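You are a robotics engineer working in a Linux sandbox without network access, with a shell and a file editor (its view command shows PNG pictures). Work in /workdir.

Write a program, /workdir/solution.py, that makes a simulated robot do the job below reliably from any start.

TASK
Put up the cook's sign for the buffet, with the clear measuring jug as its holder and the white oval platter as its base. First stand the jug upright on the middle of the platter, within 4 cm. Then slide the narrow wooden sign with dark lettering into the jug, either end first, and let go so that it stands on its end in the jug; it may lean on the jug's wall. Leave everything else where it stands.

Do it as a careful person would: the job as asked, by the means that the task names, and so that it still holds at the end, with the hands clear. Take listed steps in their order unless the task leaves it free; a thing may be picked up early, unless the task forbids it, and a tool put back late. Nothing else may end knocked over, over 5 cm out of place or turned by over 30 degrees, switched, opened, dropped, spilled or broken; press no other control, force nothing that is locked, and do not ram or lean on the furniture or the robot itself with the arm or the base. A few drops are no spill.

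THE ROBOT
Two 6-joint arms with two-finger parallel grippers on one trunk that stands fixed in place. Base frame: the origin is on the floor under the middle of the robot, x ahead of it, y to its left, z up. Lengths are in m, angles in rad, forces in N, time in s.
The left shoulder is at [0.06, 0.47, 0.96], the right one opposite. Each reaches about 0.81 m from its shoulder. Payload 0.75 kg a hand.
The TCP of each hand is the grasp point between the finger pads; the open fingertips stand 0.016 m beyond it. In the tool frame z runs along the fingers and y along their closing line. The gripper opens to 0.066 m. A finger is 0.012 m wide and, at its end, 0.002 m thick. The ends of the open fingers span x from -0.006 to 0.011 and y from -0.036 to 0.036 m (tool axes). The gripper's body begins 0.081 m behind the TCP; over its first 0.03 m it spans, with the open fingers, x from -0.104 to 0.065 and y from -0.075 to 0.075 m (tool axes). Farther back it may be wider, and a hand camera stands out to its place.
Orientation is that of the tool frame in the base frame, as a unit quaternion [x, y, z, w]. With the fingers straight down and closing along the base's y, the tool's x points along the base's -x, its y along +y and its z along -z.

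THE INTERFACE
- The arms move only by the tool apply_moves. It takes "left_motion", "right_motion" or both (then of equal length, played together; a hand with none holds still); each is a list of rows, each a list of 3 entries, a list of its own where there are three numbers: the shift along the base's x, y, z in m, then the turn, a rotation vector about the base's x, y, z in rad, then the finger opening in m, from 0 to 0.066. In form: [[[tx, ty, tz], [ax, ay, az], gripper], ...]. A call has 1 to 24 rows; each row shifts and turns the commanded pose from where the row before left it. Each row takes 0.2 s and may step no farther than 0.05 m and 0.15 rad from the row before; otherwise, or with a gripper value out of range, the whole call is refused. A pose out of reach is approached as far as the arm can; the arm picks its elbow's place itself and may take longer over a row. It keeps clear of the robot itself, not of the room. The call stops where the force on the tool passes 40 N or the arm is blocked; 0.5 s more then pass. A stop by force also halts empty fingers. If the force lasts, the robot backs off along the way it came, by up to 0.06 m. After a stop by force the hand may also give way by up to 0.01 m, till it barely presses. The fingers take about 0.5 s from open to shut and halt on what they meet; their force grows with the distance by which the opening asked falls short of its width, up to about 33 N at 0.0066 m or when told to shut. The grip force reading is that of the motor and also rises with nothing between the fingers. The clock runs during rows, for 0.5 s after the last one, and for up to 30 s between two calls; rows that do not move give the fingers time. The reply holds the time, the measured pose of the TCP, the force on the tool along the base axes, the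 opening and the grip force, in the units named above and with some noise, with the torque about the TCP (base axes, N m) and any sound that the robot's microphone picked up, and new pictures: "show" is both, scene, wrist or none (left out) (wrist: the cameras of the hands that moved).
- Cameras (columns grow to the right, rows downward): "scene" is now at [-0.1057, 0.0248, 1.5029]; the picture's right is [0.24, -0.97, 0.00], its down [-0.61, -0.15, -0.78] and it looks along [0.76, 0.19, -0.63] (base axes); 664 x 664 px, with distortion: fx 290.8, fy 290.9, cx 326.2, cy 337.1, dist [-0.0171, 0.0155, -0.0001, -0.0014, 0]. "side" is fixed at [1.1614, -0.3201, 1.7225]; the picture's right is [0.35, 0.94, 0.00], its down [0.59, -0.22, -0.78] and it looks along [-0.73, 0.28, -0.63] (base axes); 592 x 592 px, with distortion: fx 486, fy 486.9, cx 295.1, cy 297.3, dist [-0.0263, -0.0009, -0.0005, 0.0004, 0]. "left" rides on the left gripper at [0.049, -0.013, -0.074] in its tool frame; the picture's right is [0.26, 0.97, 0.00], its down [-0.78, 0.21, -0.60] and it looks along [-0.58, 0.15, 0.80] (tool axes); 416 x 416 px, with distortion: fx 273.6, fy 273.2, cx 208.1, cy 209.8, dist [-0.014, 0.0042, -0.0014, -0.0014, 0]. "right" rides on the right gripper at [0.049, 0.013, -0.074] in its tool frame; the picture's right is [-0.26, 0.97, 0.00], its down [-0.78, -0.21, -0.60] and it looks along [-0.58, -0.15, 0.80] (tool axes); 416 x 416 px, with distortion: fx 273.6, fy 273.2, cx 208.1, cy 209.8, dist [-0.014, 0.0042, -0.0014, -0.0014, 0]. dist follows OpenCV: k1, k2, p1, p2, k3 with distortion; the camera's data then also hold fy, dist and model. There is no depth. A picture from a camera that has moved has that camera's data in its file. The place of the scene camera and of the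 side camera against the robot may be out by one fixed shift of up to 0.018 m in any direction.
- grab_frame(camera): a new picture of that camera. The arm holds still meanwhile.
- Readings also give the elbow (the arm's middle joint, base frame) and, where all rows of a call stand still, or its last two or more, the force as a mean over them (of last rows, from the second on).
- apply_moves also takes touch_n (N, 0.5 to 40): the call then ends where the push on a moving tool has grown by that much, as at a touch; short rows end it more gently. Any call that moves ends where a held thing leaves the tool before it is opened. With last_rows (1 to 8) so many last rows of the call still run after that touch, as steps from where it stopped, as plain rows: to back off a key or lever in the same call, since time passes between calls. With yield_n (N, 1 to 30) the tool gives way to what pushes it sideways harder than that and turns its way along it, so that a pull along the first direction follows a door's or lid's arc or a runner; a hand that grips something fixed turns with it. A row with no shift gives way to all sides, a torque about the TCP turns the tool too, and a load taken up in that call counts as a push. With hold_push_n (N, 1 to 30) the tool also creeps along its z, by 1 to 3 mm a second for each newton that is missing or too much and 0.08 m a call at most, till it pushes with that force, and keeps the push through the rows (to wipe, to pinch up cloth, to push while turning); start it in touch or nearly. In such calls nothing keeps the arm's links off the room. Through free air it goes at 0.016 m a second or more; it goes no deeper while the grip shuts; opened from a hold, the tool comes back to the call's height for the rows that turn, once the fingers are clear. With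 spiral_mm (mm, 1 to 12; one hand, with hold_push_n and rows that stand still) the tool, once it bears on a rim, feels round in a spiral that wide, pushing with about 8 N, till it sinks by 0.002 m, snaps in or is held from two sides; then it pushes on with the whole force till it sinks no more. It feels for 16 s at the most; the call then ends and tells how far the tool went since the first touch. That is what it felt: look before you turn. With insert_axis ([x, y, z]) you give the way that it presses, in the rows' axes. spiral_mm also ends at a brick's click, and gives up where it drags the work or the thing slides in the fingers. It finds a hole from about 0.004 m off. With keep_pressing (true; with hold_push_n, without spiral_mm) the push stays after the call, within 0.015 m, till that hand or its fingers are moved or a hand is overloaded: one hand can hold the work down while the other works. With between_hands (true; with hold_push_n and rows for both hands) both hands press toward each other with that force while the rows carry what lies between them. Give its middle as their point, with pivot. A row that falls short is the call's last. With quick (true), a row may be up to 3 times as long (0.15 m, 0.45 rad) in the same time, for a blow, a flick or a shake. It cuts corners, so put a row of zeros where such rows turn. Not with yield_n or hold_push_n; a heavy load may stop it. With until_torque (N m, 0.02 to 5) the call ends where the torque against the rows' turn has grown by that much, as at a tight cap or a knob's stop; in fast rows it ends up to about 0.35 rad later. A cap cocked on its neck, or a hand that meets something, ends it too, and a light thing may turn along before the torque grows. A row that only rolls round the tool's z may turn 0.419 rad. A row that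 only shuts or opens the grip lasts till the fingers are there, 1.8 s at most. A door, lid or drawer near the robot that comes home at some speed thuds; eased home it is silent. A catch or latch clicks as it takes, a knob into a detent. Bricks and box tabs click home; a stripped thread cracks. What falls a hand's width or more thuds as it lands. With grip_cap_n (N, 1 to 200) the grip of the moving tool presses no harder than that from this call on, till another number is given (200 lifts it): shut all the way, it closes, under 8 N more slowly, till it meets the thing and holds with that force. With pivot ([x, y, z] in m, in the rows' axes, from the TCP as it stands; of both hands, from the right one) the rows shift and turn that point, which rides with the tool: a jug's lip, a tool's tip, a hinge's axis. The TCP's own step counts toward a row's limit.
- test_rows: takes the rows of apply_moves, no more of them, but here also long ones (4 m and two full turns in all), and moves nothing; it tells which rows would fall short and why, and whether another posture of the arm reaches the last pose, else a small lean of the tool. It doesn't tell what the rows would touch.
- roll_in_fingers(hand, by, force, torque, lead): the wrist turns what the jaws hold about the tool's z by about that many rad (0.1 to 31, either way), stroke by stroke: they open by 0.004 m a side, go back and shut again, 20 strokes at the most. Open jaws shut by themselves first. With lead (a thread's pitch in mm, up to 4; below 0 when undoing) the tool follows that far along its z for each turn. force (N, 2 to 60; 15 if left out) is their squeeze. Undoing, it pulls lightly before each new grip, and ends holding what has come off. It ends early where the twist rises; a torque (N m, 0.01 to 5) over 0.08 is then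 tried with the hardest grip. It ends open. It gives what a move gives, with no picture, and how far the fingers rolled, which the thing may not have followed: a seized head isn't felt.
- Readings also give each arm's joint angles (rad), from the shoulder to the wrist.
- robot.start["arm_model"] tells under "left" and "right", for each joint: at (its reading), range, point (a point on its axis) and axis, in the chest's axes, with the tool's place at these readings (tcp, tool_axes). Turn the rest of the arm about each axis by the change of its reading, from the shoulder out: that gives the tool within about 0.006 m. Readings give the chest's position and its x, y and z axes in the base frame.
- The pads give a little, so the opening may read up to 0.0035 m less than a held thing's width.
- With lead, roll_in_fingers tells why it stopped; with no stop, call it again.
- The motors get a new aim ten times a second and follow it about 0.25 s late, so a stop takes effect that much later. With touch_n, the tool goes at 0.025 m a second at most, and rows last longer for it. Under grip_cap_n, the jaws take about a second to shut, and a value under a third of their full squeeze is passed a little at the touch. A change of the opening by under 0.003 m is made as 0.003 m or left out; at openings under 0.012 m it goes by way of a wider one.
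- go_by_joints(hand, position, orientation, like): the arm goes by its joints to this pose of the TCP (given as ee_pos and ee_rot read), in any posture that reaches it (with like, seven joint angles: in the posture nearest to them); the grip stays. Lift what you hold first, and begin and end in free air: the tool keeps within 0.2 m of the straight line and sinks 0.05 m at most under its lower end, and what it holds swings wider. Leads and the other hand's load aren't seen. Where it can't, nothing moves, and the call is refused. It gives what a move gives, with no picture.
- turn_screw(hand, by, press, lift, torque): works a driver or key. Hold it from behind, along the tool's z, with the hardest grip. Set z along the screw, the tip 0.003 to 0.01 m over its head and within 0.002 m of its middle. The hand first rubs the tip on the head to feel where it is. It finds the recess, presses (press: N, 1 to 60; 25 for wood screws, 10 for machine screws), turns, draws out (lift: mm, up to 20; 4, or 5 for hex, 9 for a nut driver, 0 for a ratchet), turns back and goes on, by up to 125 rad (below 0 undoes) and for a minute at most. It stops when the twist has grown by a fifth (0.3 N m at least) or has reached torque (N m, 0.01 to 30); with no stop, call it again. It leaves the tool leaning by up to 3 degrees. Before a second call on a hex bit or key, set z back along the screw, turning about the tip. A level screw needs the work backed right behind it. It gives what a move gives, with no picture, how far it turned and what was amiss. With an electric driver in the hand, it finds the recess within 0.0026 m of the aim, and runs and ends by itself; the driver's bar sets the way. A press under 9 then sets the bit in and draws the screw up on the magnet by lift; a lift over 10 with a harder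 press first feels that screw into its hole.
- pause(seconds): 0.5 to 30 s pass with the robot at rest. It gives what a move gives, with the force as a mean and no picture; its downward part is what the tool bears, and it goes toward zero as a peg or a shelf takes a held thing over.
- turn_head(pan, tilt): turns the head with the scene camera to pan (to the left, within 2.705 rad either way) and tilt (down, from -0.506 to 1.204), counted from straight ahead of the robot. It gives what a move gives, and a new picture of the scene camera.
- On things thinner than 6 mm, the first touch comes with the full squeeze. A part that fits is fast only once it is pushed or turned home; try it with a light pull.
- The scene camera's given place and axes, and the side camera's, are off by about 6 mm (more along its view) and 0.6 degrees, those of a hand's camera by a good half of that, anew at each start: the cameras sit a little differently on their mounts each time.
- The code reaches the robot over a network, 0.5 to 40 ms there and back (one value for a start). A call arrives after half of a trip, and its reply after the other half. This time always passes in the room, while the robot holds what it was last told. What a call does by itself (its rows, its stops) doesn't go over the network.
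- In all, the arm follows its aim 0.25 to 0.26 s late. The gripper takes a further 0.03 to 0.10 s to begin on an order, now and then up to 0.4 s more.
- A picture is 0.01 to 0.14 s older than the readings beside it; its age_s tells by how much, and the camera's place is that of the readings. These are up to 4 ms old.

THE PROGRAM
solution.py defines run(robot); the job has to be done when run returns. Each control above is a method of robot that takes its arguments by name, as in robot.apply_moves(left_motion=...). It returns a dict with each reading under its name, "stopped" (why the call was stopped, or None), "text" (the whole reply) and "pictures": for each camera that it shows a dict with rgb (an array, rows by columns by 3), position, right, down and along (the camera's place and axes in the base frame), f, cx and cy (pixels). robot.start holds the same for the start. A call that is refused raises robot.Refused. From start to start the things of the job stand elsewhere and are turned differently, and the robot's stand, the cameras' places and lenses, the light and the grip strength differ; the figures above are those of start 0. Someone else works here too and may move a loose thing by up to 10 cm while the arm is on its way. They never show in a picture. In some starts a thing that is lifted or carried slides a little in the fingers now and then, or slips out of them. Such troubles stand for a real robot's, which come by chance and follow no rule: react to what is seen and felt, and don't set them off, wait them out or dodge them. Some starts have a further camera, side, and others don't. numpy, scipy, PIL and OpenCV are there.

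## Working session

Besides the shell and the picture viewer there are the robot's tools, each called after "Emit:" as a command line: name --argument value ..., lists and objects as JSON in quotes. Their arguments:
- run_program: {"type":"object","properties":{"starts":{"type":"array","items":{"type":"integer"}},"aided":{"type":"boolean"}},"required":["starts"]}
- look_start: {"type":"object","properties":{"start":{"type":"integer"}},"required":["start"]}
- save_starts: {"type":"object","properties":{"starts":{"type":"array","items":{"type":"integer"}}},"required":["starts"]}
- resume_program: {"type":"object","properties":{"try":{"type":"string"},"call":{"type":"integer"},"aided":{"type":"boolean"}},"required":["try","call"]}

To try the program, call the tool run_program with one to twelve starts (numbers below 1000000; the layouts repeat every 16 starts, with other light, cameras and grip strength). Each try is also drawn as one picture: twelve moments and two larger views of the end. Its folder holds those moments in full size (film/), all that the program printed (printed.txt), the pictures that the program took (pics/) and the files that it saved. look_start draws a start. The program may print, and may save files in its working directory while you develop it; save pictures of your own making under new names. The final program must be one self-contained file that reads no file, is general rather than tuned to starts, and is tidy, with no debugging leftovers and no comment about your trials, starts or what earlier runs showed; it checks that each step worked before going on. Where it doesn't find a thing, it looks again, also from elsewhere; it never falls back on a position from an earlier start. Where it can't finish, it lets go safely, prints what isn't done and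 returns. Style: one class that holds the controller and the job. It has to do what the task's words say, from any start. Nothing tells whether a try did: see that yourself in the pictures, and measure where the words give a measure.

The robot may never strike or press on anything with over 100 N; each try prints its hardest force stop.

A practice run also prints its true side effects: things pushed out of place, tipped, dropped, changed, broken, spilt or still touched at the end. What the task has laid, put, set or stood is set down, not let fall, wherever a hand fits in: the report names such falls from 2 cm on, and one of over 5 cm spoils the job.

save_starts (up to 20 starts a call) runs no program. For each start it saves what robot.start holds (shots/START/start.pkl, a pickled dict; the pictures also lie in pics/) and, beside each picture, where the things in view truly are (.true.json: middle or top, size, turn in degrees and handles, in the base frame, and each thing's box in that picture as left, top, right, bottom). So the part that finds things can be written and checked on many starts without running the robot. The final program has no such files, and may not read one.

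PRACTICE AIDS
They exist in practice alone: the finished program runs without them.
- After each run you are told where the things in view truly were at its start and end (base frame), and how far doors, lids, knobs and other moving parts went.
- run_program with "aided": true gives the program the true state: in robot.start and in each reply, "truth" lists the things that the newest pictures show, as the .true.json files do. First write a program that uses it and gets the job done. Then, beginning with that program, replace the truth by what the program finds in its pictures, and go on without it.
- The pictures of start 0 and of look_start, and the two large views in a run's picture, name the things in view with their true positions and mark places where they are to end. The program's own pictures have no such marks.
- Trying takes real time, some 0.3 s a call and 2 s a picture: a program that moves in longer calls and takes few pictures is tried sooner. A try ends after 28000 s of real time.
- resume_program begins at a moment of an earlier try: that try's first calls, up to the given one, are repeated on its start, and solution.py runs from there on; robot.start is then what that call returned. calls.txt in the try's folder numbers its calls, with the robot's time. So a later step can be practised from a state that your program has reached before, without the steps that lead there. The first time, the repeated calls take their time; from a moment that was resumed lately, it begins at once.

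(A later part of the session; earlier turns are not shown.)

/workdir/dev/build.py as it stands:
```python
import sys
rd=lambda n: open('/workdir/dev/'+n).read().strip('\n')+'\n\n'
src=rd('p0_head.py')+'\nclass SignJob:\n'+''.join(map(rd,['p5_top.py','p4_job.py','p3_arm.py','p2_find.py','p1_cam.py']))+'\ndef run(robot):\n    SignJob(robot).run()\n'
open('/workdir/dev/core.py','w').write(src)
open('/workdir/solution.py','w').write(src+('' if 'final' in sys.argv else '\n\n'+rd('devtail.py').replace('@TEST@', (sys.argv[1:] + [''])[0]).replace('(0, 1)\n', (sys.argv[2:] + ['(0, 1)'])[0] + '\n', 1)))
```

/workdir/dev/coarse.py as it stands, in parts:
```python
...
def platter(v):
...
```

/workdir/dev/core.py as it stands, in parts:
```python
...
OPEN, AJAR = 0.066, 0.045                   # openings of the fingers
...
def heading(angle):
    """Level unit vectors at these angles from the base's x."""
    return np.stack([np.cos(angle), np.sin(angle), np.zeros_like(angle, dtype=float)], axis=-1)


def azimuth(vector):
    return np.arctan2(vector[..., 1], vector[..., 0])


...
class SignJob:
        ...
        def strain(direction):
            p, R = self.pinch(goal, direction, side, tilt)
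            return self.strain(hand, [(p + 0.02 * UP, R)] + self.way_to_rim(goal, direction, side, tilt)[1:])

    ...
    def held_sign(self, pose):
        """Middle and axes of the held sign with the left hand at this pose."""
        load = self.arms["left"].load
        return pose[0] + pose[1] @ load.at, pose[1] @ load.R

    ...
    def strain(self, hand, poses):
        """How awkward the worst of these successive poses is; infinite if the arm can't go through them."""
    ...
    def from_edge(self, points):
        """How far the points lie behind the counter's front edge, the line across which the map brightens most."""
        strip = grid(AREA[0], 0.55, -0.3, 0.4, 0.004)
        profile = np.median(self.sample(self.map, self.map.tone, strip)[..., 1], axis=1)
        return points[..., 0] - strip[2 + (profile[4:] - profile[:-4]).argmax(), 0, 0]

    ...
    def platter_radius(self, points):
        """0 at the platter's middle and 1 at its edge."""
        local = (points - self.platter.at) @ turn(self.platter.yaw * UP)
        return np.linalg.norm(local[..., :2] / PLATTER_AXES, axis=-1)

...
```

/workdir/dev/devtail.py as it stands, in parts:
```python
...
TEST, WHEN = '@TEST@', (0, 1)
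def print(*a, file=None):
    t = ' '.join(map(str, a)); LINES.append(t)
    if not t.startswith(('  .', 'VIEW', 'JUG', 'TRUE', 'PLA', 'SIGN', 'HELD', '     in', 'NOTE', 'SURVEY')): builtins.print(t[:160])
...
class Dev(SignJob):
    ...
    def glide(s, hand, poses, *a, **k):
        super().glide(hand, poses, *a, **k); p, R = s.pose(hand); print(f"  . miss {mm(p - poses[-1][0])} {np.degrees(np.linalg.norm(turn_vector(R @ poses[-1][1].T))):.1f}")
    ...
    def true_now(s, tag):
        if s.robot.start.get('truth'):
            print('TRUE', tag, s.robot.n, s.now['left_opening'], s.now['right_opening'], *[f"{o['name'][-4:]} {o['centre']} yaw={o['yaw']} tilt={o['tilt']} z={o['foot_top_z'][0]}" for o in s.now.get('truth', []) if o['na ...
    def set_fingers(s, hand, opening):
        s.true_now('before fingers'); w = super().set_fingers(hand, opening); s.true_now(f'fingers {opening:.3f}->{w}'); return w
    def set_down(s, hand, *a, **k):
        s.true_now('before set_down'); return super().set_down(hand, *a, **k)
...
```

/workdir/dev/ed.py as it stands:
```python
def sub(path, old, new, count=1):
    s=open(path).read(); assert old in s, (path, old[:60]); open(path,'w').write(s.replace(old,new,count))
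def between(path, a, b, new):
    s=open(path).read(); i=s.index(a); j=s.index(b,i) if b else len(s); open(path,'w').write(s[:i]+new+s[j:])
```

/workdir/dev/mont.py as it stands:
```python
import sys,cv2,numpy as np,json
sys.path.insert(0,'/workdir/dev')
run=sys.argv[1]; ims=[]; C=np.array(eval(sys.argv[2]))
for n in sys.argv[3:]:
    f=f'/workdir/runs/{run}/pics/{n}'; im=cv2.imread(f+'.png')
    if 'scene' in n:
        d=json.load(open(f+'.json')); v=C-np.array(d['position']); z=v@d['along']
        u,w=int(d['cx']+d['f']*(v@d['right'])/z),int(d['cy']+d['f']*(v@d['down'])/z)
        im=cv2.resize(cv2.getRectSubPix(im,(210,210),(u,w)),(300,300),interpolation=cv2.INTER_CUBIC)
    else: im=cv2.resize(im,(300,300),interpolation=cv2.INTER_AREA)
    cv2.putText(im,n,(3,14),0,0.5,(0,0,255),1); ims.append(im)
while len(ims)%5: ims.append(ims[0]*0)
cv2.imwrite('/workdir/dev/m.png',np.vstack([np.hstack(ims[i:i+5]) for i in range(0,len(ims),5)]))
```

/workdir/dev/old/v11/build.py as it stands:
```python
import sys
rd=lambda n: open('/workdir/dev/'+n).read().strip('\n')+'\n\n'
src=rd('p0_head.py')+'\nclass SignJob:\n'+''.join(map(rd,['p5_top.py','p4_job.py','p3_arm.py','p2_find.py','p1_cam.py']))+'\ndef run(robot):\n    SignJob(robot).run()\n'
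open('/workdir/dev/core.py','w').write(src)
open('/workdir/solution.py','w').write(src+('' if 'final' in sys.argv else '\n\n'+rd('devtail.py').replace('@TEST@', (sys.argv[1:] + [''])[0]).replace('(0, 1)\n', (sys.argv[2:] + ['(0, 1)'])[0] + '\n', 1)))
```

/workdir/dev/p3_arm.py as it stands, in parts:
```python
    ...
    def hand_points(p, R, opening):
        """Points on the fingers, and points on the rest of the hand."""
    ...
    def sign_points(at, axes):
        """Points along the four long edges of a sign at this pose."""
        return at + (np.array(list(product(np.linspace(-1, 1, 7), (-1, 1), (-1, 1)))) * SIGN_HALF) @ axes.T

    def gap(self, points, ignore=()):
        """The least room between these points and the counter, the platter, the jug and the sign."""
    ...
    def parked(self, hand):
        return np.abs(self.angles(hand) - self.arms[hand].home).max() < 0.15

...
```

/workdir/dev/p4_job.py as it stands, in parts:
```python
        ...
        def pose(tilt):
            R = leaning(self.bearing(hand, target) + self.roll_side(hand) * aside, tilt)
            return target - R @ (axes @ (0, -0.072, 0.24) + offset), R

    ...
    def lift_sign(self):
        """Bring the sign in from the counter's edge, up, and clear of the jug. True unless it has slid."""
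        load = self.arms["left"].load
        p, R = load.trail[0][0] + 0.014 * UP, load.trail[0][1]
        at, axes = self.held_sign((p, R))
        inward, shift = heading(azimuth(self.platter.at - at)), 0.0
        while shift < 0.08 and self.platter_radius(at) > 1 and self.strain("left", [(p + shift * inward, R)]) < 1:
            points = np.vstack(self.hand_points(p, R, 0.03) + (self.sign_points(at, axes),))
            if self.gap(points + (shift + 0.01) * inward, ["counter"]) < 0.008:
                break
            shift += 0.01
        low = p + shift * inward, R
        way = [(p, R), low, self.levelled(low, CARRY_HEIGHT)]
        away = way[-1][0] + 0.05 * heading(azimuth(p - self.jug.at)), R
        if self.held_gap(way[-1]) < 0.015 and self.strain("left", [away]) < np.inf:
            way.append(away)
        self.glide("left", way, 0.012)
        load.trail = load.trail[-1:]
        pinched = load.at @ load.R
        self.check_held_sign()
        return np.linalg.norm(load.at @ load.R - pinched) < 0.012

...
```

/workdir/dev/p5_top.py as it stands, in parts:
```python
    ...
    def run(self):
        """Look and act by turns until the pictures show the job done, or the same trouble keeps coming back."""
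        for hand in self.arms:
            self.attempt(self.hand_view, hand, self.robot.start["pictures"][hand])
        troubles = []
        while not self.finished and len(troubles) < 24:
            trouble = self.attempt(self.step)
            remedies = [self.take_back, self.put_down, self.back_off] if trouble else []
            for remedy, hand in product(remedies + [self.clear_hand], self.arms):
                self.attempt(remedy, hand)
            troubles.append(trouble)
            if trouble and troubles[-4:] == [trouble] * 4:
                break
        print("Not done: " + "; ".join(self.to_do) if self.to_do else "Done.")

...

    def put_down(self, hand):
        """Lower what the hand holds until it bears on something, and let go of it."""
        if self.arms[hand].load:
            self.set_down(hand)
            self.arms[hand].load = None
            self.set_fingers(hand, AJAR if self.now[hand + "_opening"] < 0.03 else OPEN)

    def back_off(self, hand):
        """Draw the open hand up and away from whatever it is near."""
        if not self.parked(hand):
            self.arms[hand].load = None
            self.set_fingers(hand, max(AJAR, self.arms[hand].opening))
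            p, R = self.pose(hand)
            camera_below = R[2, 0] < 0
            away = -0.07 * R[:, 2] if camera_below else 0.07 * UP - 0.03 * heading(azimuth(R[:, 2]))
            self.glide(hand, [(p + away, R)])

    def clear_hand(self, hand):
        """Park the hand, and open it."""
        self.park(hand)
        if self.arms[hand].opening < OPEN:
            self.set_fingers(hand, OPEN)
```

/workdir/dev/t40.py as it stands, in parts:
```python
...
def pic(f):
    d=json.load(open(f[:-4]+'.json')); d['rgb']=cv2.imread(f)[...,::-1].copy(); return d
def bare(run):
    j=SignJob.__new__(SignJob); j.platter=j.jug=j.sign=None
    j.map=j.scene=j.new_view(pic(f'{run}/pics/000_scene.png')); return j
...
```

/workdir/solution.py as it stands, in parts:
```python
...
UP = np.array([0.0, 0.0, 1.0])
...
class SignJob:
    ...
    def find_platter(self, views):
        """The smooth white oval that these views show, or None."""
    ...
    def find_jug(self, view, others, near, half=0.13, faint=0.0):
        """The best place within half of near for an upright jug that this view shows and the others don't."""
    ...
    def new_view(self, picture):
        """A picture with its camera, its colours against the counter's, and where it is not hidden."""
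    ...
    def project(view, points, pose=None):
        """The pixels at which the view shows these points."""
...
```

View /workdir/dev/m.png

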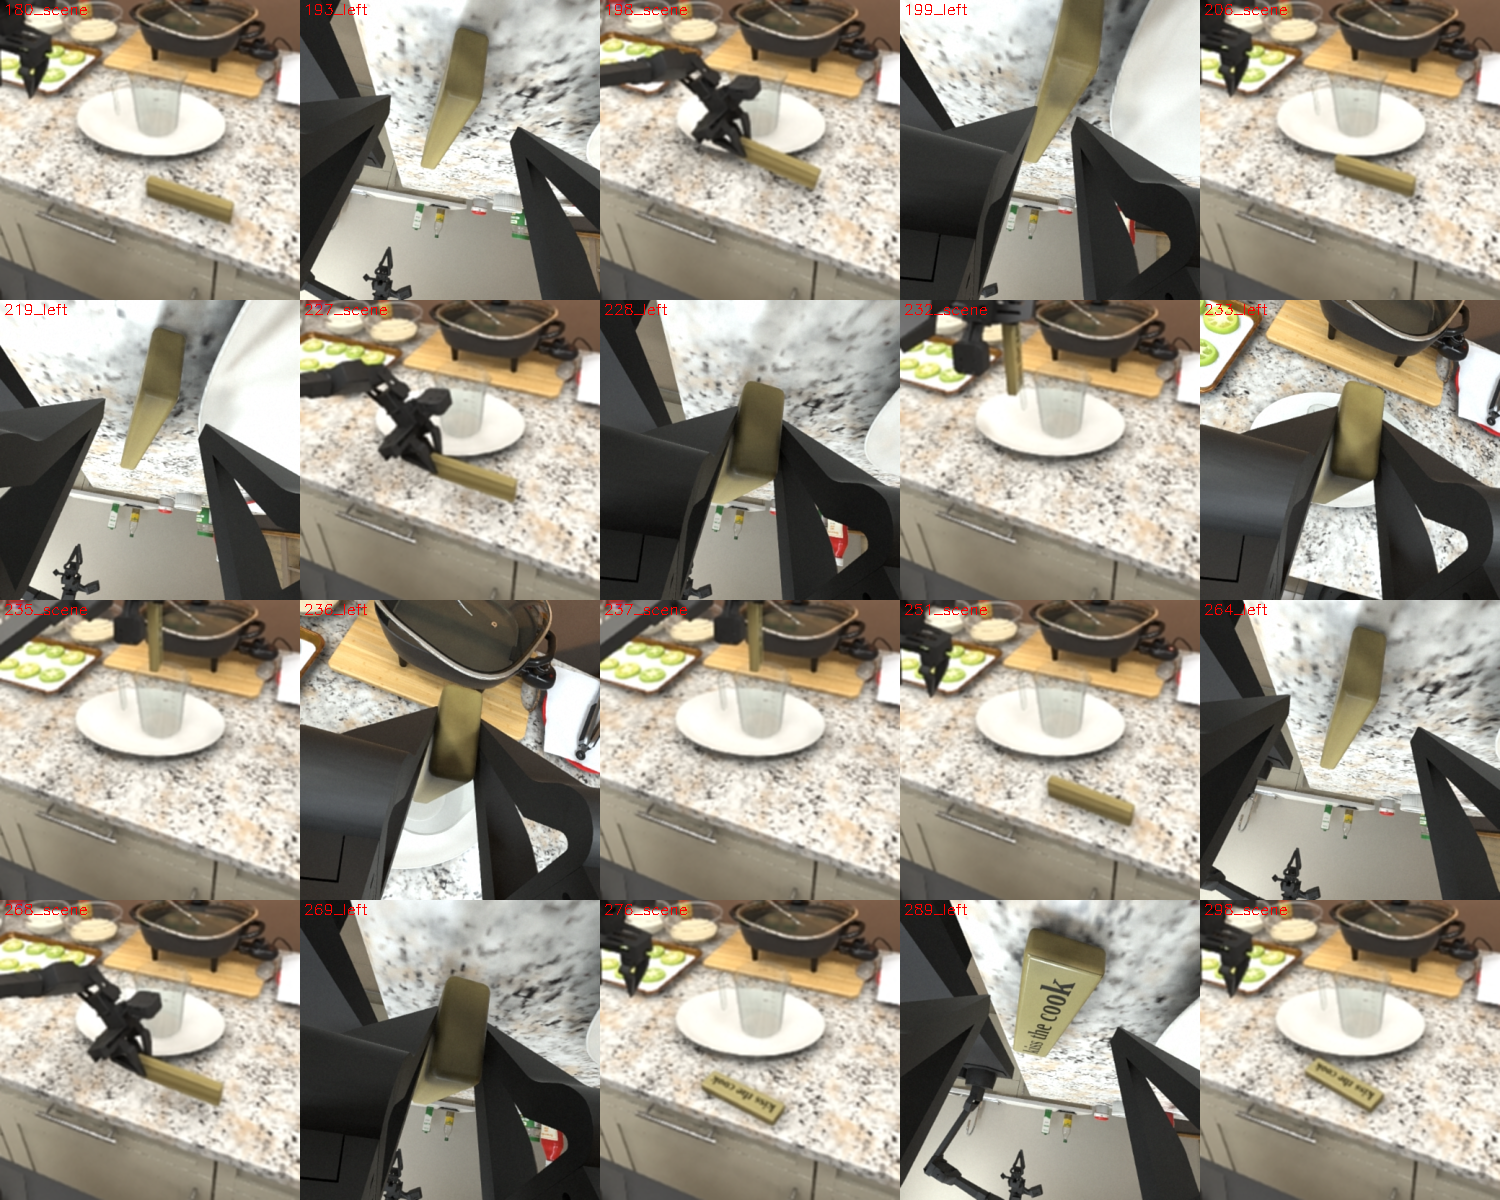

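```bash
cd /workdir/dev; python3 build.py none >/dev/null; cp old/v11/final.py ../solution.py; cat > t55.py <<'E'
from t40 import *
run='/workdir/runs/060_start50004'; j=bare(run); j.sign_home=None; j.platter=j.find_platter([j.scene]); print(j.platter)
a=j.new_view(pic(f'{run}/pics/206_scene.png')); f=j.find_jug(a,[j.map],j.platter.at,0.06); print('jug',f.at,f.score)
ts=[]
for n in ('180_scene','227_scene','232_scene','235_scene','237_scene','251_scene'):
    b=j.new_view(pic(f'{run}/pics/{n}.png'))
    print(n,[round(j.find_jug(x,[y],f.at,h,faint=0.02).score,3) for x,y,h in((a,b,0.004),(a,b,0.012),(b,a,0.004),(b,a,0.05))])
    c=j.project(a,f.at+0.07*UP).astype(int); s=np.s_[c[1]-45:c[1]+45,c[0]-45:c[0]+45]
    d=(a.tone-b.tone)@np.float32([1.5,-0.8,0.3])
    ts.append(np.vstack([cv2.resize(x,(240,240),interpolation=cv2.INTER_CUBIC) for x in (b.rgb[s][...,::-1].astype(np.uint8),cv2.cvtColor(np.clip(128+600*d[s],0,255).astype(np.uint8),cv2.COLOR_GRAY2BGR))]))
cv2.imwrite('/workdir/dev/m2.png',np.hstack(ts))
E
python3 t55.py; python3 mont.py 060_start50004 "[0.4,0.33,0.95]" 298_scene 305_left 312_left 315_left 319_scene 320_left 327_scene 337_left 339_left 350_scene 356_scene 358_left 360_left 362_left 367_scene
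```

```text
namespace(at=array([0.572, 0.368, 0.916]), yaw=np.float64(1.7453292519943295), score=0.8776001334190369)
jug [0.578 0.35  0.916] 0.6015158414415973
180_scene [0.017, 0.018, 0.008, 0.019]
227_scene [0.296, 0.296, -0.024, 0.225]
232_scene [0.322, 0.322, 0.119, 0.329]
235_scene [0.333, 0.333, 0.121, 0.306]
237_scene [0.334, 0.334, 0.114, 0.306]
251_scene [0.326, 0.326, 0.12, 0.328]
```

View /workdir/dev/m2.png

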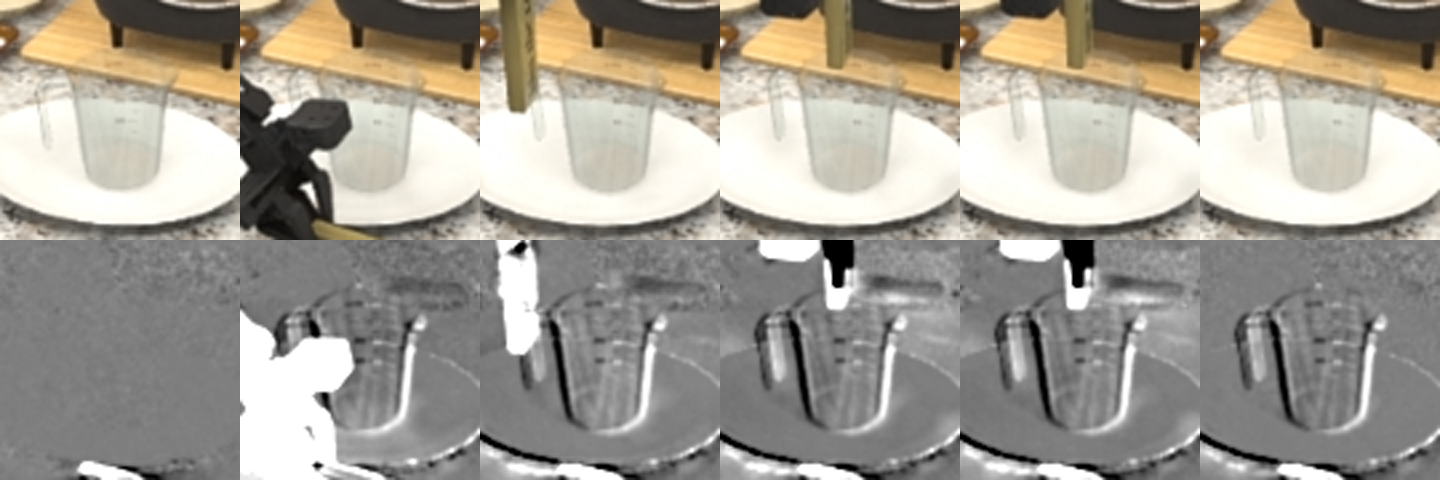

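View /workdir/dev/m.png

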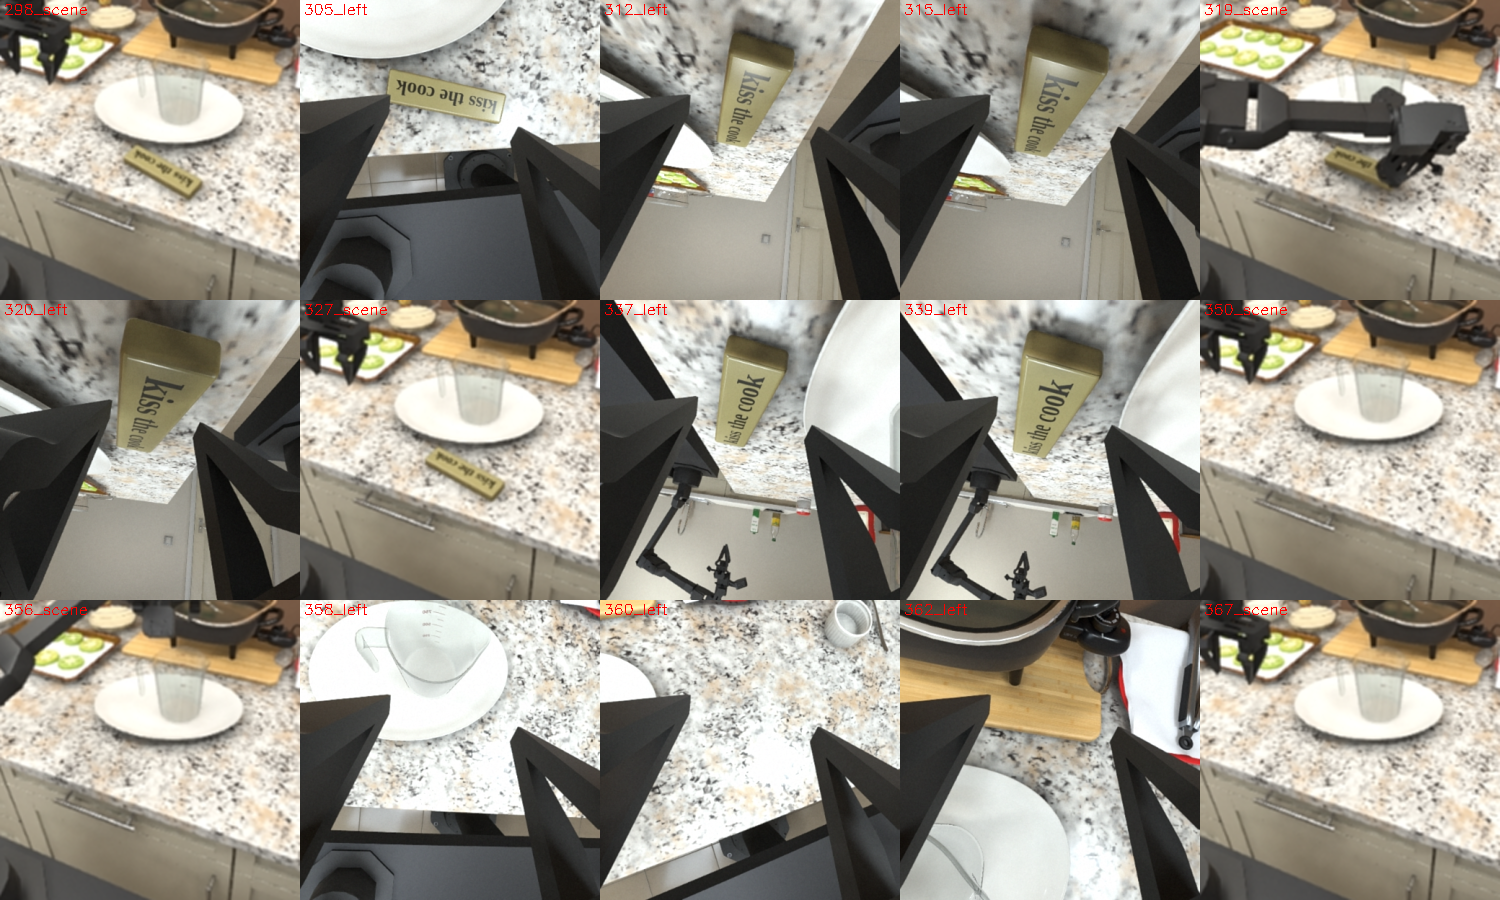

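```bash
cd /workdir; sed -n 306,320p runs/060_start50004/calls.txt | tr '\n' '|'; cat > solution.py <<'E'
def run(robot):
    s = robot.start
    print([(k, s.get(k)) for k in ("time", "left_ee_pos", "left_contact_force", "left_opening", "left_grasp_force", "stopped")])
    robot.grab_frame(camera="left")
    r = robot.grab_frame(camera="scene")
E
```

```text
306 488.4 s apply_moves|307 488.4 s grab_frame|308 493.3 s apply_moves|309 493.3 s grab_frame|310 501.3 s apply_moves|311 502.1 s apply_moves|312 502.9 s apply_moves|313 503.6 s apply_moves|314 504.9 s apply_moves|315 506.3 s apply_moves|316 507.8 s go_by_joints|317 509.2 s go_by_joints|318 510.8 s apply_moves|319 510.8 s grab_frame|320 513.1 s go_by_joints|
```

Emit:
resume_program --try "060_start50004" --call 313

```text
start 50004: the program ran to its end; ended at 504 s after 2 calls; force stops 1, the hardest at 40 N; side effects: cook sign is still touched; picture: runs/062_start50004/film.png
truly, at the start (base frame, m): measuring jug middle [0.55, -0.008, 0.982], turned 66.0 degrees; serving platter middle [0.551, 0.352, 0.924], turned 100.0 degrees; wooden sign middle [0.359, 0.186, 0.932], turned 89.0 degrees; dial middle [0.62, -0.46, 0.958], turned to 0.0 degrees (shut 0.0, open 355.0); kitchen timer middle [0.62, -0.46, 0.927], turned -105.0 degrees
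truly, at the end (base frame, m): measuring jug middle [0.563, 0.344, 0.989], turned 99.0 degrees; serving platter middle [0.558, 0.357, 0.924], turned 104.0 degrees; wooden sign middle [0.37, 0.281, 0.92], turned 76.0 degrees; pan unit drawer middle [0.556, 0.42, 0.786], slid to 0.0 (shut 0.0, open 0.495); dial middle [0.62, -0.46, 0.958], turned to 0.0 degrees (shut 0.0, open 355.0); kitchen timer middle [0.62, -0.46, 0.927], turned -105.0 degrees; green tomato slice middle [0.65, 0.709, 0.92], turned 98.0 degrees
truly, parts that move: dial turns from 0 (shut) to 355 (open) degrees: 0 at the start, 0 to 0 on the way, 0 at the end; ketchup bottle flip lid turns from 0 (shut) to 150 (open) degrees: -0 at the start, -0 to -0 on the way, -0 at the end; top linen unit drawer slides from 0 (shut) to 495 (open) mm: 0 at the start, 0 to 0 on the way, 0 at the end; tongs lock ring slides from 0 (shut) to 13 (open) mm: -0 at the start, -0 to -0 on the way, -0 at the end; heat dial turns from 0 (shut) to 220 (open) degrees: 40 at the start, 40 to 40 on the way, 40 at the end; second linen unit drawer slides from 0 (shut) to 495 (open) mm: 0 at the start, 0 to 0 on the way, 0 at the end; pan unit drawer slides from 0 (shut) to 495 (open) mm: 0 at the start, 0 to 0 on the way, 0 at the end
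[('time', 503.6), ('left_ee_pos', [0.394, 0.3491, 0.9445]), ('left_contact_force', [-3.9, 2.1, 6.9]), ('left_opening', 0.0538), ('left_grasp_force', 0.0), ('stopped', 'stopped in row 1 (left hand): the force on the tool passed its limit at 40 N (the readings are from after the stop); the commanded pose is now the measured one')]
```

Emit:
resume_program --try "060_start50004" --call 317

```text
start 50004: the program ran to its end; ended at 509 s after 2 calls; force stops 1, the hardest at 40 N; side effects: none; picture: runs/063_start50004/film.png
truly, at the start (base frame, m): measuring jug middle [0.55, -0.008, 0.982], turned 66.0 degrees; serving platter middle [0.551, 0.352, 0.924], turned 100.0 degrees; wooden sign middle [0.359, 0.186, 0.932], turned 89.0 degrees; dial middle [0.62, -0.46, 0.958], turned to 0.0 degrees (shut 0.0, open 355.0); kitchen timer middle [0.62, -0.46, 0.927], turned -105.0 degrees
truly, at the end (base frame, m): measuring jug middle [0.563, 0.344, 0.989], turned 99.0 degrees; serving platter middle [0.558, 0.357, 0.924], turned 104.0 degrees; wooden sign middle [0.38, 0.345, 0.92], turned 87.0 degrees; dial middle [0.62, -0.46, 0.958], turned to 0.0 degrees (shut 0.0, open 355.0); kitchen timer middle [0.62, -0.46, 0.927], turned -105.0 degrees
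truly, parts that move: dial turns from 0 (shut) to 355 (open) degrees: 0 at the start, 0 to 0 on the way, 0 at the end; pan unit drawer slides from 0 (shut) to 495 (open) mm: 0 at the start, 0 to 0 on the way, 0 at the end
[('time', 509.2), ('left_ee_pos', [0.299, 0.4699, 1.1613]), ('left_contact_force', [3.0, 1.4, -7.3]), ('left_opening', 0.0448), ('left_grasp_force', 0.2), ('stopped', None)]
```

Emit:
resume_program --try "060_start50004" --call 319

```text
start 50004: the program ran to its end; ended at 511 s after 2 calls; force stops 1, the hardest at 40 N; side effects: none; picture: runs/064_start50004/film.png
truly, at the start (base frame, m): measuring jug middle [0.55, -0.008, 0.982], turned 66.0 degrees; serving platter middle [0.551, 0.352, 0.924], turned 100.0 degrees; wooden sign middle [0.359, 0.186, 0.932], turned 89.0 degrees; dial middle [0.62, -0.46, 0.958], turned to 0.0 degrees (shut 0.0, open 355.0); kitchen timer middle [0.62, -0.46, 0.927], turned -105.0 degrees
truly, at the end (base frame, m): measuring jug middle [0.563, 0.344, 0.989], turned 99.0 degrees; serving platter middle [0.558, 0.357, 0.924], turned 104.0 degrees; wooden sign middle [0.373, 0.369, 0.92], turned 94.0 degrees; dial middle [0.62, -0.46, 0.958], turned to 0.0 degrees (shut 0.0, open 355.0); kitchen timer middle [0.62, -0.46, 0.927], turned -105.0 degrees
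truly, parts that move: dial turns from 0 (shut) to 355 (open) degrees: 0 at the start, 0 to 0 on the way, 0 at the end; pan unit drawer slides from 0 (shut) to 495 (open) mm: 0 at the start, 0 to 0 on the way, 0 at the end
[('time', 510.8), ('left_ee_pos', [0.2981, 0.4697, 1.1622]), ('left_contact_force', [2.4, 1.4, -7.0]), ('left_opening', 0.0658), ('left_grasp_force', 0.2), ('stopped', None)]
```

```bash
cd /workdir; cp solution.py dev/probe.py; cp dev/old/v11/final.py solution.py; md5sum solution.py; ls runs | tail -4; ls runs/062_start50004/pics runs/063_start50004/pics runs/064_start50004/pics 2>/dev/null | grep png | tail -20
```

```text
edb5d18e4bb91feb9387141c6a334fac  solution.py
061_start50015
062_start50004
063_start50004
064_start50004
359_left.png
360_scene.png
364_left.png
365_scene.png
366_scene.png
367_left.png
368_scene.png
```

```bash
cd /workdir/dev; python3 - <<'E'
from ed import *
between('p5_top.py','    def put_down(self, hand):','    def clear_hand(self, hand):','''    def put_down(self, hand):
        """Lower what the hand holds until it bears on something, and let go of it."""
        if self.arms[hand].load:
            self.set_down(hand)
            self.let_go(hand)

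    def let_go(self, hand):
        """Open the fingers well clear of whatever they have shut on."""
        self.arms[hand].load = None
        if self.arms[hand].opening == 0:
            self.set_fingers(hand, AJAR if self.now[hand + "_opening"] < 0.03 else OPEN)

    def back_off(self, hand):
        """Draw the open hand up and away from whatever it is near."""
        if not self.parked(hand):
            self.let_go(hand)
            p, R = self.pose(hand)
            camera_below = R[2, 0] < 0
            away = -0.07 * R[:, 2] if camera_below else 0.07 * UP - 0.03 * heading(azimuth(R[:, 2]))
            self.glide(hand, [STILL_POSE, (p + away, R)])

'''.replace('[STILL_POSE, (p + away, R)]','[(p + away, R)]'))
sub('p5_top.py','len(troubles) < 24','len(troubles) < 30')
sub('p5_top.py','troubles[-4:] == [trouble] * 4','troubles[-6:] == [trouble] * 6')
sub('p4_job.py','''            points = np.vstack(self.hand_points(p, R, 0.03) + (self.sign_points(at, axes),))
            if self.gap(points + (shift + 0.01) * inward, ["counter"]) < 0.008:
                break
''','''            outline = self.sign_points(at, axes)
            points = np.vstack(self.hand_points(p, R, 0.03) + (outline,)) + (shift + 0.01) * inward
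            if self.from_edge(outline + shift * inward).min() > 0.065 or self.gap(points, ["counter"]) < 0.008:
                break
''')
E
sed -n '/def lift_sign/,/def swing_sign/p' p4_job.py; cat build.py; cat devtail.py; sed -n 135,160p p3_arm.py
```

```text
    def lift_sign(self):
        """Bring the sign in from the counter's edge, up, and clear of the jug. True unless it has slid."""
        load = self.arms["left"].load
        p, R = load.trail[0][0] + 0.014 * UP, load.trail[0][1]
        at, axes = self.held_sign((p, R))
        inward, shift = heading(azimuth(self.platter.at - at)), 0.0
        while shift < 0.08 and self.platter_radius(at) > 1 and self.strain("left", [(p + shift * inward, R)]) < 1:
            outline = self.sign_points(at, axes)
            points = np.vstack(self.hand_points(p, R, 0.03) + (outline,)) + (shift + 0.01) * inward
            if self.from_edge(outline + shift * inward).min() > 0.065 or self.gap(points, ["counter"]) < 0.008:
                break
            shift += 0.01
        low = p + shift * inward, R
        way = [(p, R), low, self.levelled(low, CARRY_HEIGHT)]
        away = way[-1][0] + 0.05 * heading(azimuth(p - self.jug.at)), R
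        if self.held_gap(way[-1]) < 0.015 and self.strain("left", [away]) < np.inf:
            way.append(away)
        self.glide("left", way, 0.012)
        load.trail = load.trail[-1:]
        pinched = load.at @ load.R
        self.check_held_sign()
        return np.linalg.norm(load.at @ load.R - pinched) < 0.012

    def swing_sign(self, plans):
import sys
rd=lambda n: open('/workdir/dev/'+n).read().strip('\n')+'\n\n'
src=rd('p0_head.py')+'\nclass SignJob:\n'+''.join(map(rd,['p5_top.py','p4_job.py','p3_arm.py','p2_find.py','p1_cam.py']))+'\ndef run(robot):\n    SignJob(robot).run()\n'
open('/workdir/dev/core.py','w').write(src)
open('/workdir/solution.py','w').write(src+('' if 'final' in sys.argv else '\n\n'+rd('devtail.py').replace('@TEST@', (sys.argv[1:] + [''])[0]).replace('(0, 1)\n', (sys.argv[2:] + ['(0, 1)'])[0] + '\n', 1)))


# ======== development wrapper
import pickle, time, traceback
np.set_printoptions(precision=3, suppress=True, linewidth=200)
import builtins
LINES = []
TEST, WHEN = '@TEST@', (0, 1)
def print(*a, file=None):
    t = ' '.join(map(str, a)); LINES.append(t)
    if not t.startswith(('  .', 'VIEW', 'JUG', 'TRUE', 'PLA', 'SIGN', 'HELD', '     in', 'NOTE', 'SURVEY')): builtins.print(t[:160])
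class Spy:
    def __init__(s, robot):
        s.r = robot; s.start = robot.start; s.Refused = robot.Refused; s.log = [('start', {}, robot.start)]; s.truth = {}; s.note(robot.start); s.n = 0
    def note(s, r):
        for o in r.get('truth') or []: s.truth[o['name']] = o
    def __getattr__(s, name):
        def call(**kw):
            r = getattr(s.r, name)(**kw); s.log.append((name, kw, r)); s.n += 1
            if r.get('pictures'): s.note(r)
            h = kw.get('hand') or ('left' if 'left_motion' in kw else 'right' if 'right_motion' in kw else None)
            if h and 'time' in r:
                extra = {k: v for k, v in kw.items() if k not in ('hand', 'left_motion', 'right_motion', 'position', 'orientation', 'like')}
                print(f"  . {s.n} {name[:5]} {h} t={r['time']} p={r[h+'_ee_pos']} F={r[h+'_contact_force']} o={r[h+'_opening']} q={np.round(r[h+'_joint angles'],2).tolist()} {extra or ''} {r['stopped'] or ''}".replace(', ', ','))
                for k in r:
                    if k not in s.start and k not in ('pictures',) and 'mean force' not in k and 'joints allow' not in k: print('  . key', k, r[k])
            return r
        return call
def mm(v): return (np.asarray(v) * 1000).round(1)
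class Dev(SignJob):
    pulls = 0; injected = False; held_rows = 0
    def plan_jug_pull(s, hand, goal):
        p = super().plan_jug_pull(hand, goal)
        print('PLAN pull', hand, p and f"cost={p.cost:.2f}")
        if p and TEST == 'pull' and not s.pulls: p.cost -= 4
        return p
    def pull_jug(s, plan):
        s.pulls += 1; super().pull_jug(plan); s.true_now('pulled')
    def command(s, hand, rows, **o):
        arm = s.arms[hand]
        if arm.load and arm.load.name == TEST and hand == 'left' and not s.injected and not o:
            when = np.random.default_rng(int(s.robot.start['pictures']['scene']['rgb'].sum())).integers(*WHEN) - s.held_rows
            s.held_rows += len(rows)
            if when < len(rows):
                s.injected = True
                if when > 0: super().command(hand, rows[:when])
                s.true_now('INJECT'); print('INJECT at row', s.held_rows - len(rows) + when, s.pose(hand)[0])
                w = s.now[hand + '_opening'] + 0.008; z = [[0, 0, 0], [0, 0, 0]]
                s.robot.apply_moves(**{hand + '_motion': [z + [w]] * (3 if when % 2 else 2) + [z + [0.0]] * 3})
                rows = rows[when:]
                super().command(hand, [STILL])
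        super().command(hand, rows, **o)
    def tj(s):
        j = s.robot.truth.get('measuring jug')
        if not j: return None
        y = np.radians(j['yaw']); return np.array(j['centre']) - 0.015 * heading(y), y, j['tilt']
    def vi(s, v): return getattr(v, 'n', 0)
    def new_view(s, pic):
        v = super().new_view(pic); v.n = s.robot.n; return v
    def hand_view(s, hand, picture=None):
        pr = s.camera_at(hand, s.angles(hand)); v = super().hand_view(hand, picture); a = s.arms[hand]
        p, R = s.pose(hand); r = s.read_pose(hand)
        print(f"VIEW {v.n} {hand} ok={v.ties is not None} shift={mm(p - r[0])} skew={np.degrees(turn_vector(R @ r[1].T)).round(1)} surprise={mm(v.p - pr[0])} {np.degrees(np.linalg.norm(turn_vector(v.R @ pr[1].T))):.1f}")
        s.robot.log.append(('view', {'hand': hand, 'n': v.n}, dict(p=v.p, R=v.R, ok=v.ties is not None, q=s.now[hand + '_joint angles'], read=r, map=(s.map.p, s.map.R))))
        return v
    def find_jug(s, view, others, near, *a, **k):
        f = super().find_jug(view, others, near, *a, **k); t = s.tj()
        err = f" err={mm(f.at - t[0])[:2]} yawerr={(3 * f.turns.argmax() - np.degrees(t[1]) + 180) % 360 - 180:.0f} tilt={t[2]}" if t else ''
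        print(f"JUG view {view.n} at={f.at} score={f.score:.2f} handle={f.turns.max():.2f}@{3 * f.turns.argmax()}{err}")
        s.robot.log.append(('find_jug', {}, dict(view=view.n, others=[o.n for o in others], near=near, at=f.at, truth=t, platter=s.platter)))
        return f
    def find_platter(s, views):
        f = super().find_platter(views); t = s.robot.truth.get('serving platter')
        print('PLATTER', [v.n for v in views], f and f"at={f.at} yaw={np.degrees(f.yaw):.0f} score={f.score:.2f}", f and t and f"err={mm(f.at - t['centre'])[:2]}")
        return f
    def report_sign(s, tag, views, f):
        t = s.robot.truth.get('wooden sign')
        print(tag, [v.n for v in views], f and f"at={f.at} d={f.R[:, 0]} up={f.R[2]} ov={np.round(f.overlaps, 2)}", f and t and f"err={mm(f.at - t['centre'])} yaw={t['yaw']} tilt={t['tilt']}")
    def find_sign(s, views, *a, **k):
        f = super().find_sign(views, *a, **k); s.report_sign('SIGN', views, f); return f
    def fit_sign(s, *a):
        s.last_fit = super().fit_sign(*a); return s.last_fit
    def check_held_sign(s):
        l = s.arms['left'].load; b = l.at.copy(), l.R[:, 0].copy(); nom = s.held_sign(s.pose('left'))
        super().check_held_sign(); f = s.last_fit; s.report_sign('HELD', [], f); t = s.robot.truth.get('wooden sign')
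        print('     in hand', mm(b[0]), '->', mm(l.at), 'angle', np.degrees([np.arctan2(-b[1][0], b[1][2]), np.arctan2(-l.R[0, 0], l.R[2, 0])]).round(1), t and f"nominal err={mm(nom[0] - t['centre'])}")
        return f
    def plan_jug_move(s, hand, goal):
        p = super().plan_jug_move(hand, goal)
        print('PLAN jug', hand, goal, p and f"cost={p.cost:.2f} tilt={np.degrees(p.tilt):.0f} aside={p.direction - s.bearing(hand, s.jug.at):.2f} side={p.side} askew={np.degrees(np.arcsin(abs(np.sin(p.direction - s.jug.yaw)))):.0f}"); return p
    def plan_sign_grip(s, sign, by_end):
        p = super().plan_sign_grip(sign, by_end)
        if TEST == 'any' and by_end and not s.injected: s.injected, p = True, None
        if TEST == 'push' and not s.injected and sign is s.sign: s.injected, p = not by_end, None
        if sign is s.sign: print("PLAN grip", p and f"cost={p.cost:.2f} end={p.end} tilt={np.degrees(p.tilt):.0f} station={p.station:.3f} open={p.opening:.3f} first={p.first}")
        return p
    def swing_sign(s, plans):
        p = super().swing_sign(plans); print("PLAN swing", hasattr(p, 'lean') and f"aside={p.direction - s.bearing('left', s.jug.at):.2f} lean={p.lean}"); return p
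    def push_sign_free(s):
        print('PUSH'); s.true_now('before push'); super().push_sign_free(); s.scene_view(); s.true_now('after push')
    def make_room(s):
        print('MAKE ROOM'); super().make_room()
    def lay_sign_back(s):
        print('LAY BACK'); super().lay_sign_back()
    def survey_jug(s, hand, near):
        jug, views = super().survey_jug(hand, near); t = s.tj()
        print('SURVEY', hand, near[:2], [v.n for v in views], jug and f"{jug.at[:2]} yaw={np.degrees(jug.yaw):.0f}", jug and t and f"err={mm(jug.at - t[0])[:2]} {(np.degrees(jug.yaw - t[1]) + 180) % 360 - 180:.0f}")
        return jug, views
    def check_jug_stayed(s):
        print('NOTE stayed?'); super().check_jug_stayed()
    def find_standing_sign(s, views):
        f = super().find_standing_sign(views); s.report_sign('SIGN standing', views, f); return f
    def look(s):
        super().look(); print(f"NOTE look offset={s.jug_offset():.3f} stands={s.sign_stands} t={s.now['time']}")
    def glide(s, hand, poses, *a, **k):
        super().glide(hand, poses, *a, **k); p, R = s.pose(hand); print(f"  . miss {mm(p - poses[-1][0])} {np.degrees(np.linalg.norm(turn_vector(R @ poses[-1][1].T))):.1f}")
    def carry_jug(s, *a):
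        super().carry_jug(*a); s.true_now('carried')
    def choose_jug_move(s):
        p = super().choose_jug_move(); print('CHOSE', p.hand, *([p.goal, f"{np.degrees(p.tilt):.0f}"] if hasattr(p, 'tilt') else ['pull', p.cost, p.way[0][1][:, 2]])); return p
    def true_now(s, tag):
        if s.robot.start.get('truth'):
            print('TRUE', tag, s.robot.n, s.now['left_opening'], s.now['right_opening'], *[f"{o['name'][-4:]} {o['centre']} yaw={o['yaw']} tilt={o['tilt']} z={o['foot_top_z'][0]}" for o in s.now.get('truth', []) if o['name'] in ('measuring jug', 'wooden sign')])
    def set_fingers(s, hand, opening):
        s.true_now('before fingers'); w = super().set_fingers(hand, opening); s.true_now(f'fingers {opening:.3f}->{w}'); return w
    def set_down(s, hand, *a, **k):
        s.true_now('before set_down'); return super().set_down(hand, *a, **k)
def run(robot):
    spy = Spy(robot); t = time.process_time()
    try: Dev(spy).run()
    except Exception: traceback.print_exc(file=__import__('sys').stdout); raise
    finally:
        print('cpu', time.process_time() - t); pickle.dump(spy.log, open('log.pkl', 'wb')); open('full.txt', 'w').write('\n'.join(LINES) + '\n')
    def aim_at(self, hand, before, q):
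        """The pose to command so that the joints, for all their friction, go from before to q."""
        arm, step = self.arms[hand], q - before
        wanted, lag = np.where(step > 0, LAG_RISING, LAG_FALLING), arm.aim - before
        wanted[1] *= apart(self.forward(arm, q)[0], arm.shoulder)
        arm.aim = q + lag + np.clip(wanted - lag, np.minimum(6 * step, 0), np.maximum(6 * step, 0))
        return self.forward(arm, arm.aim)

    def glide(self, hand, poses, pace=0.02):
        """Go through the poses on straight lines, pace metres a row."""
        arm, q, (p, R), rows = self.arms[hand], self.angles(hand), self.pose(hand), []
        path = []
        for next_p, next_R in poses:
            spin = turn_vector(next_R @ R.T)
            count = int(max(np.linalg.norm(next_p - p) / pace, np.linalg.norm(spin) / 0.09)) + 1
            path += [(p + share * (next_p - p), turn(share * spin) @ R) for share in np.linspace(0, 1, count + 1)[1:]]
            p, R = next_p, next_R
        if arm.load:
            arm.load.trail += path
        aimed = self.forward(arm, arm.aim)
        for pose in path:
            before, q, last = q, self.joints(hand, *pose), aimed
            aimed = self.aim_at(hand, before, q)
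            shift, spin = aimed[0] - last[0], turn_vector(aimed[1] @ last[1].T)
            count = int(max(np.linalg.norm(shift) / 0.045, np.linalg.norm(spin) / 0.14)) + 1
            rows += [(shift / count, spin / count)] * count
```

```bash
cd /workdir/dev; python3 - <<'E'
from ed import *
between('p4_job.py','''        at, axes = self.held_sign((p, R))
        inward''','''        low = p + shift''','''        at, axes = self.held_sign((p, R))
        outline, inward, shift = self.sign_points(at, axes), heading(azimuth(self.platter.at - at)), 0.0
        points = np.vstack(self.hand_points(p, R, 0.03) + (outline,))
        while shift < 0.08 and self.platter_radius(at) > 1 and self.from_edge(outline + shift * inward).min() < 0.065:
            room = self.gap(points + (shift + 0.01) * inward, ["counter"])
            if room < 0.008 or self.strain("left", [(p + shift * inward, R)]) >= 1:
                break
            shift += 0.01
''')
sub('devtail.py','''s.true_now(f'fingers {opening:.3f}->{w}'); return w''','''s.true_now(f'fingers {opening:.3f}->{w}')
        if TEST == 'sign' and opening == 0 and w > 0.035 and not hasattr(s, 'halted'): s.halted = True; raise RuntimeError('TEST halt on a flat sign')
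        return w''')
E
python3 build.py sign "(6, 22)"; awk 'length>120' core.py; sed -n '/def lift_sign/,/def swing_sign/p' p4_job.py
```

```text
    def lift_sign(self):
        """Bring the sign in from the counter's edge, up, and clear of the jug. True unless it has slid."""
        load = self.arms["left"].load
        p, R = load.trail[0][0] + 0.014 * UP, load.trail[0][1]
        at, axes = self.held_sign((p, R))
        outline, inward, shift = self.sign_points(at, axes), heading(azimuth(self.platter.at - at)), 0.0
        points = np.vstack(self.hand_points(p, R, 0.03) + (outline,))
        while shift < 0.08 and self.platter_radius(at) > 1 and self.from_edge(outline + shift * inward).min() < 0.065:
            room = self.gap(points + (shift + 0.01) * inward, ["counter"])
            if room < 0.008 or self.strain("left", [(p + shift * inward, R)]) >= 1:
                break
            shift += 0.01
        low = p + shift * inward, R
        way = [(p, R), low, self.levelled(low, CARRY_HEIGHT)]
        away = way[-1][0] + 0.05 * heading(azimuth(p - self.jug.at)), R
        if self.held_gap(way[-1]) < 0.015 and self.strain("left", [away]) < np.inf:
            way.append(away)
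        self.glide("left", way, 0.012)
        load.trail = load.trail[-1:]
        pinched = load.at @ load.R
        self.check_held_sign()
        return np.linalg.norm(load.at @ load.R - pinched) < 0.012

    def swing_sign(self, plans):
```

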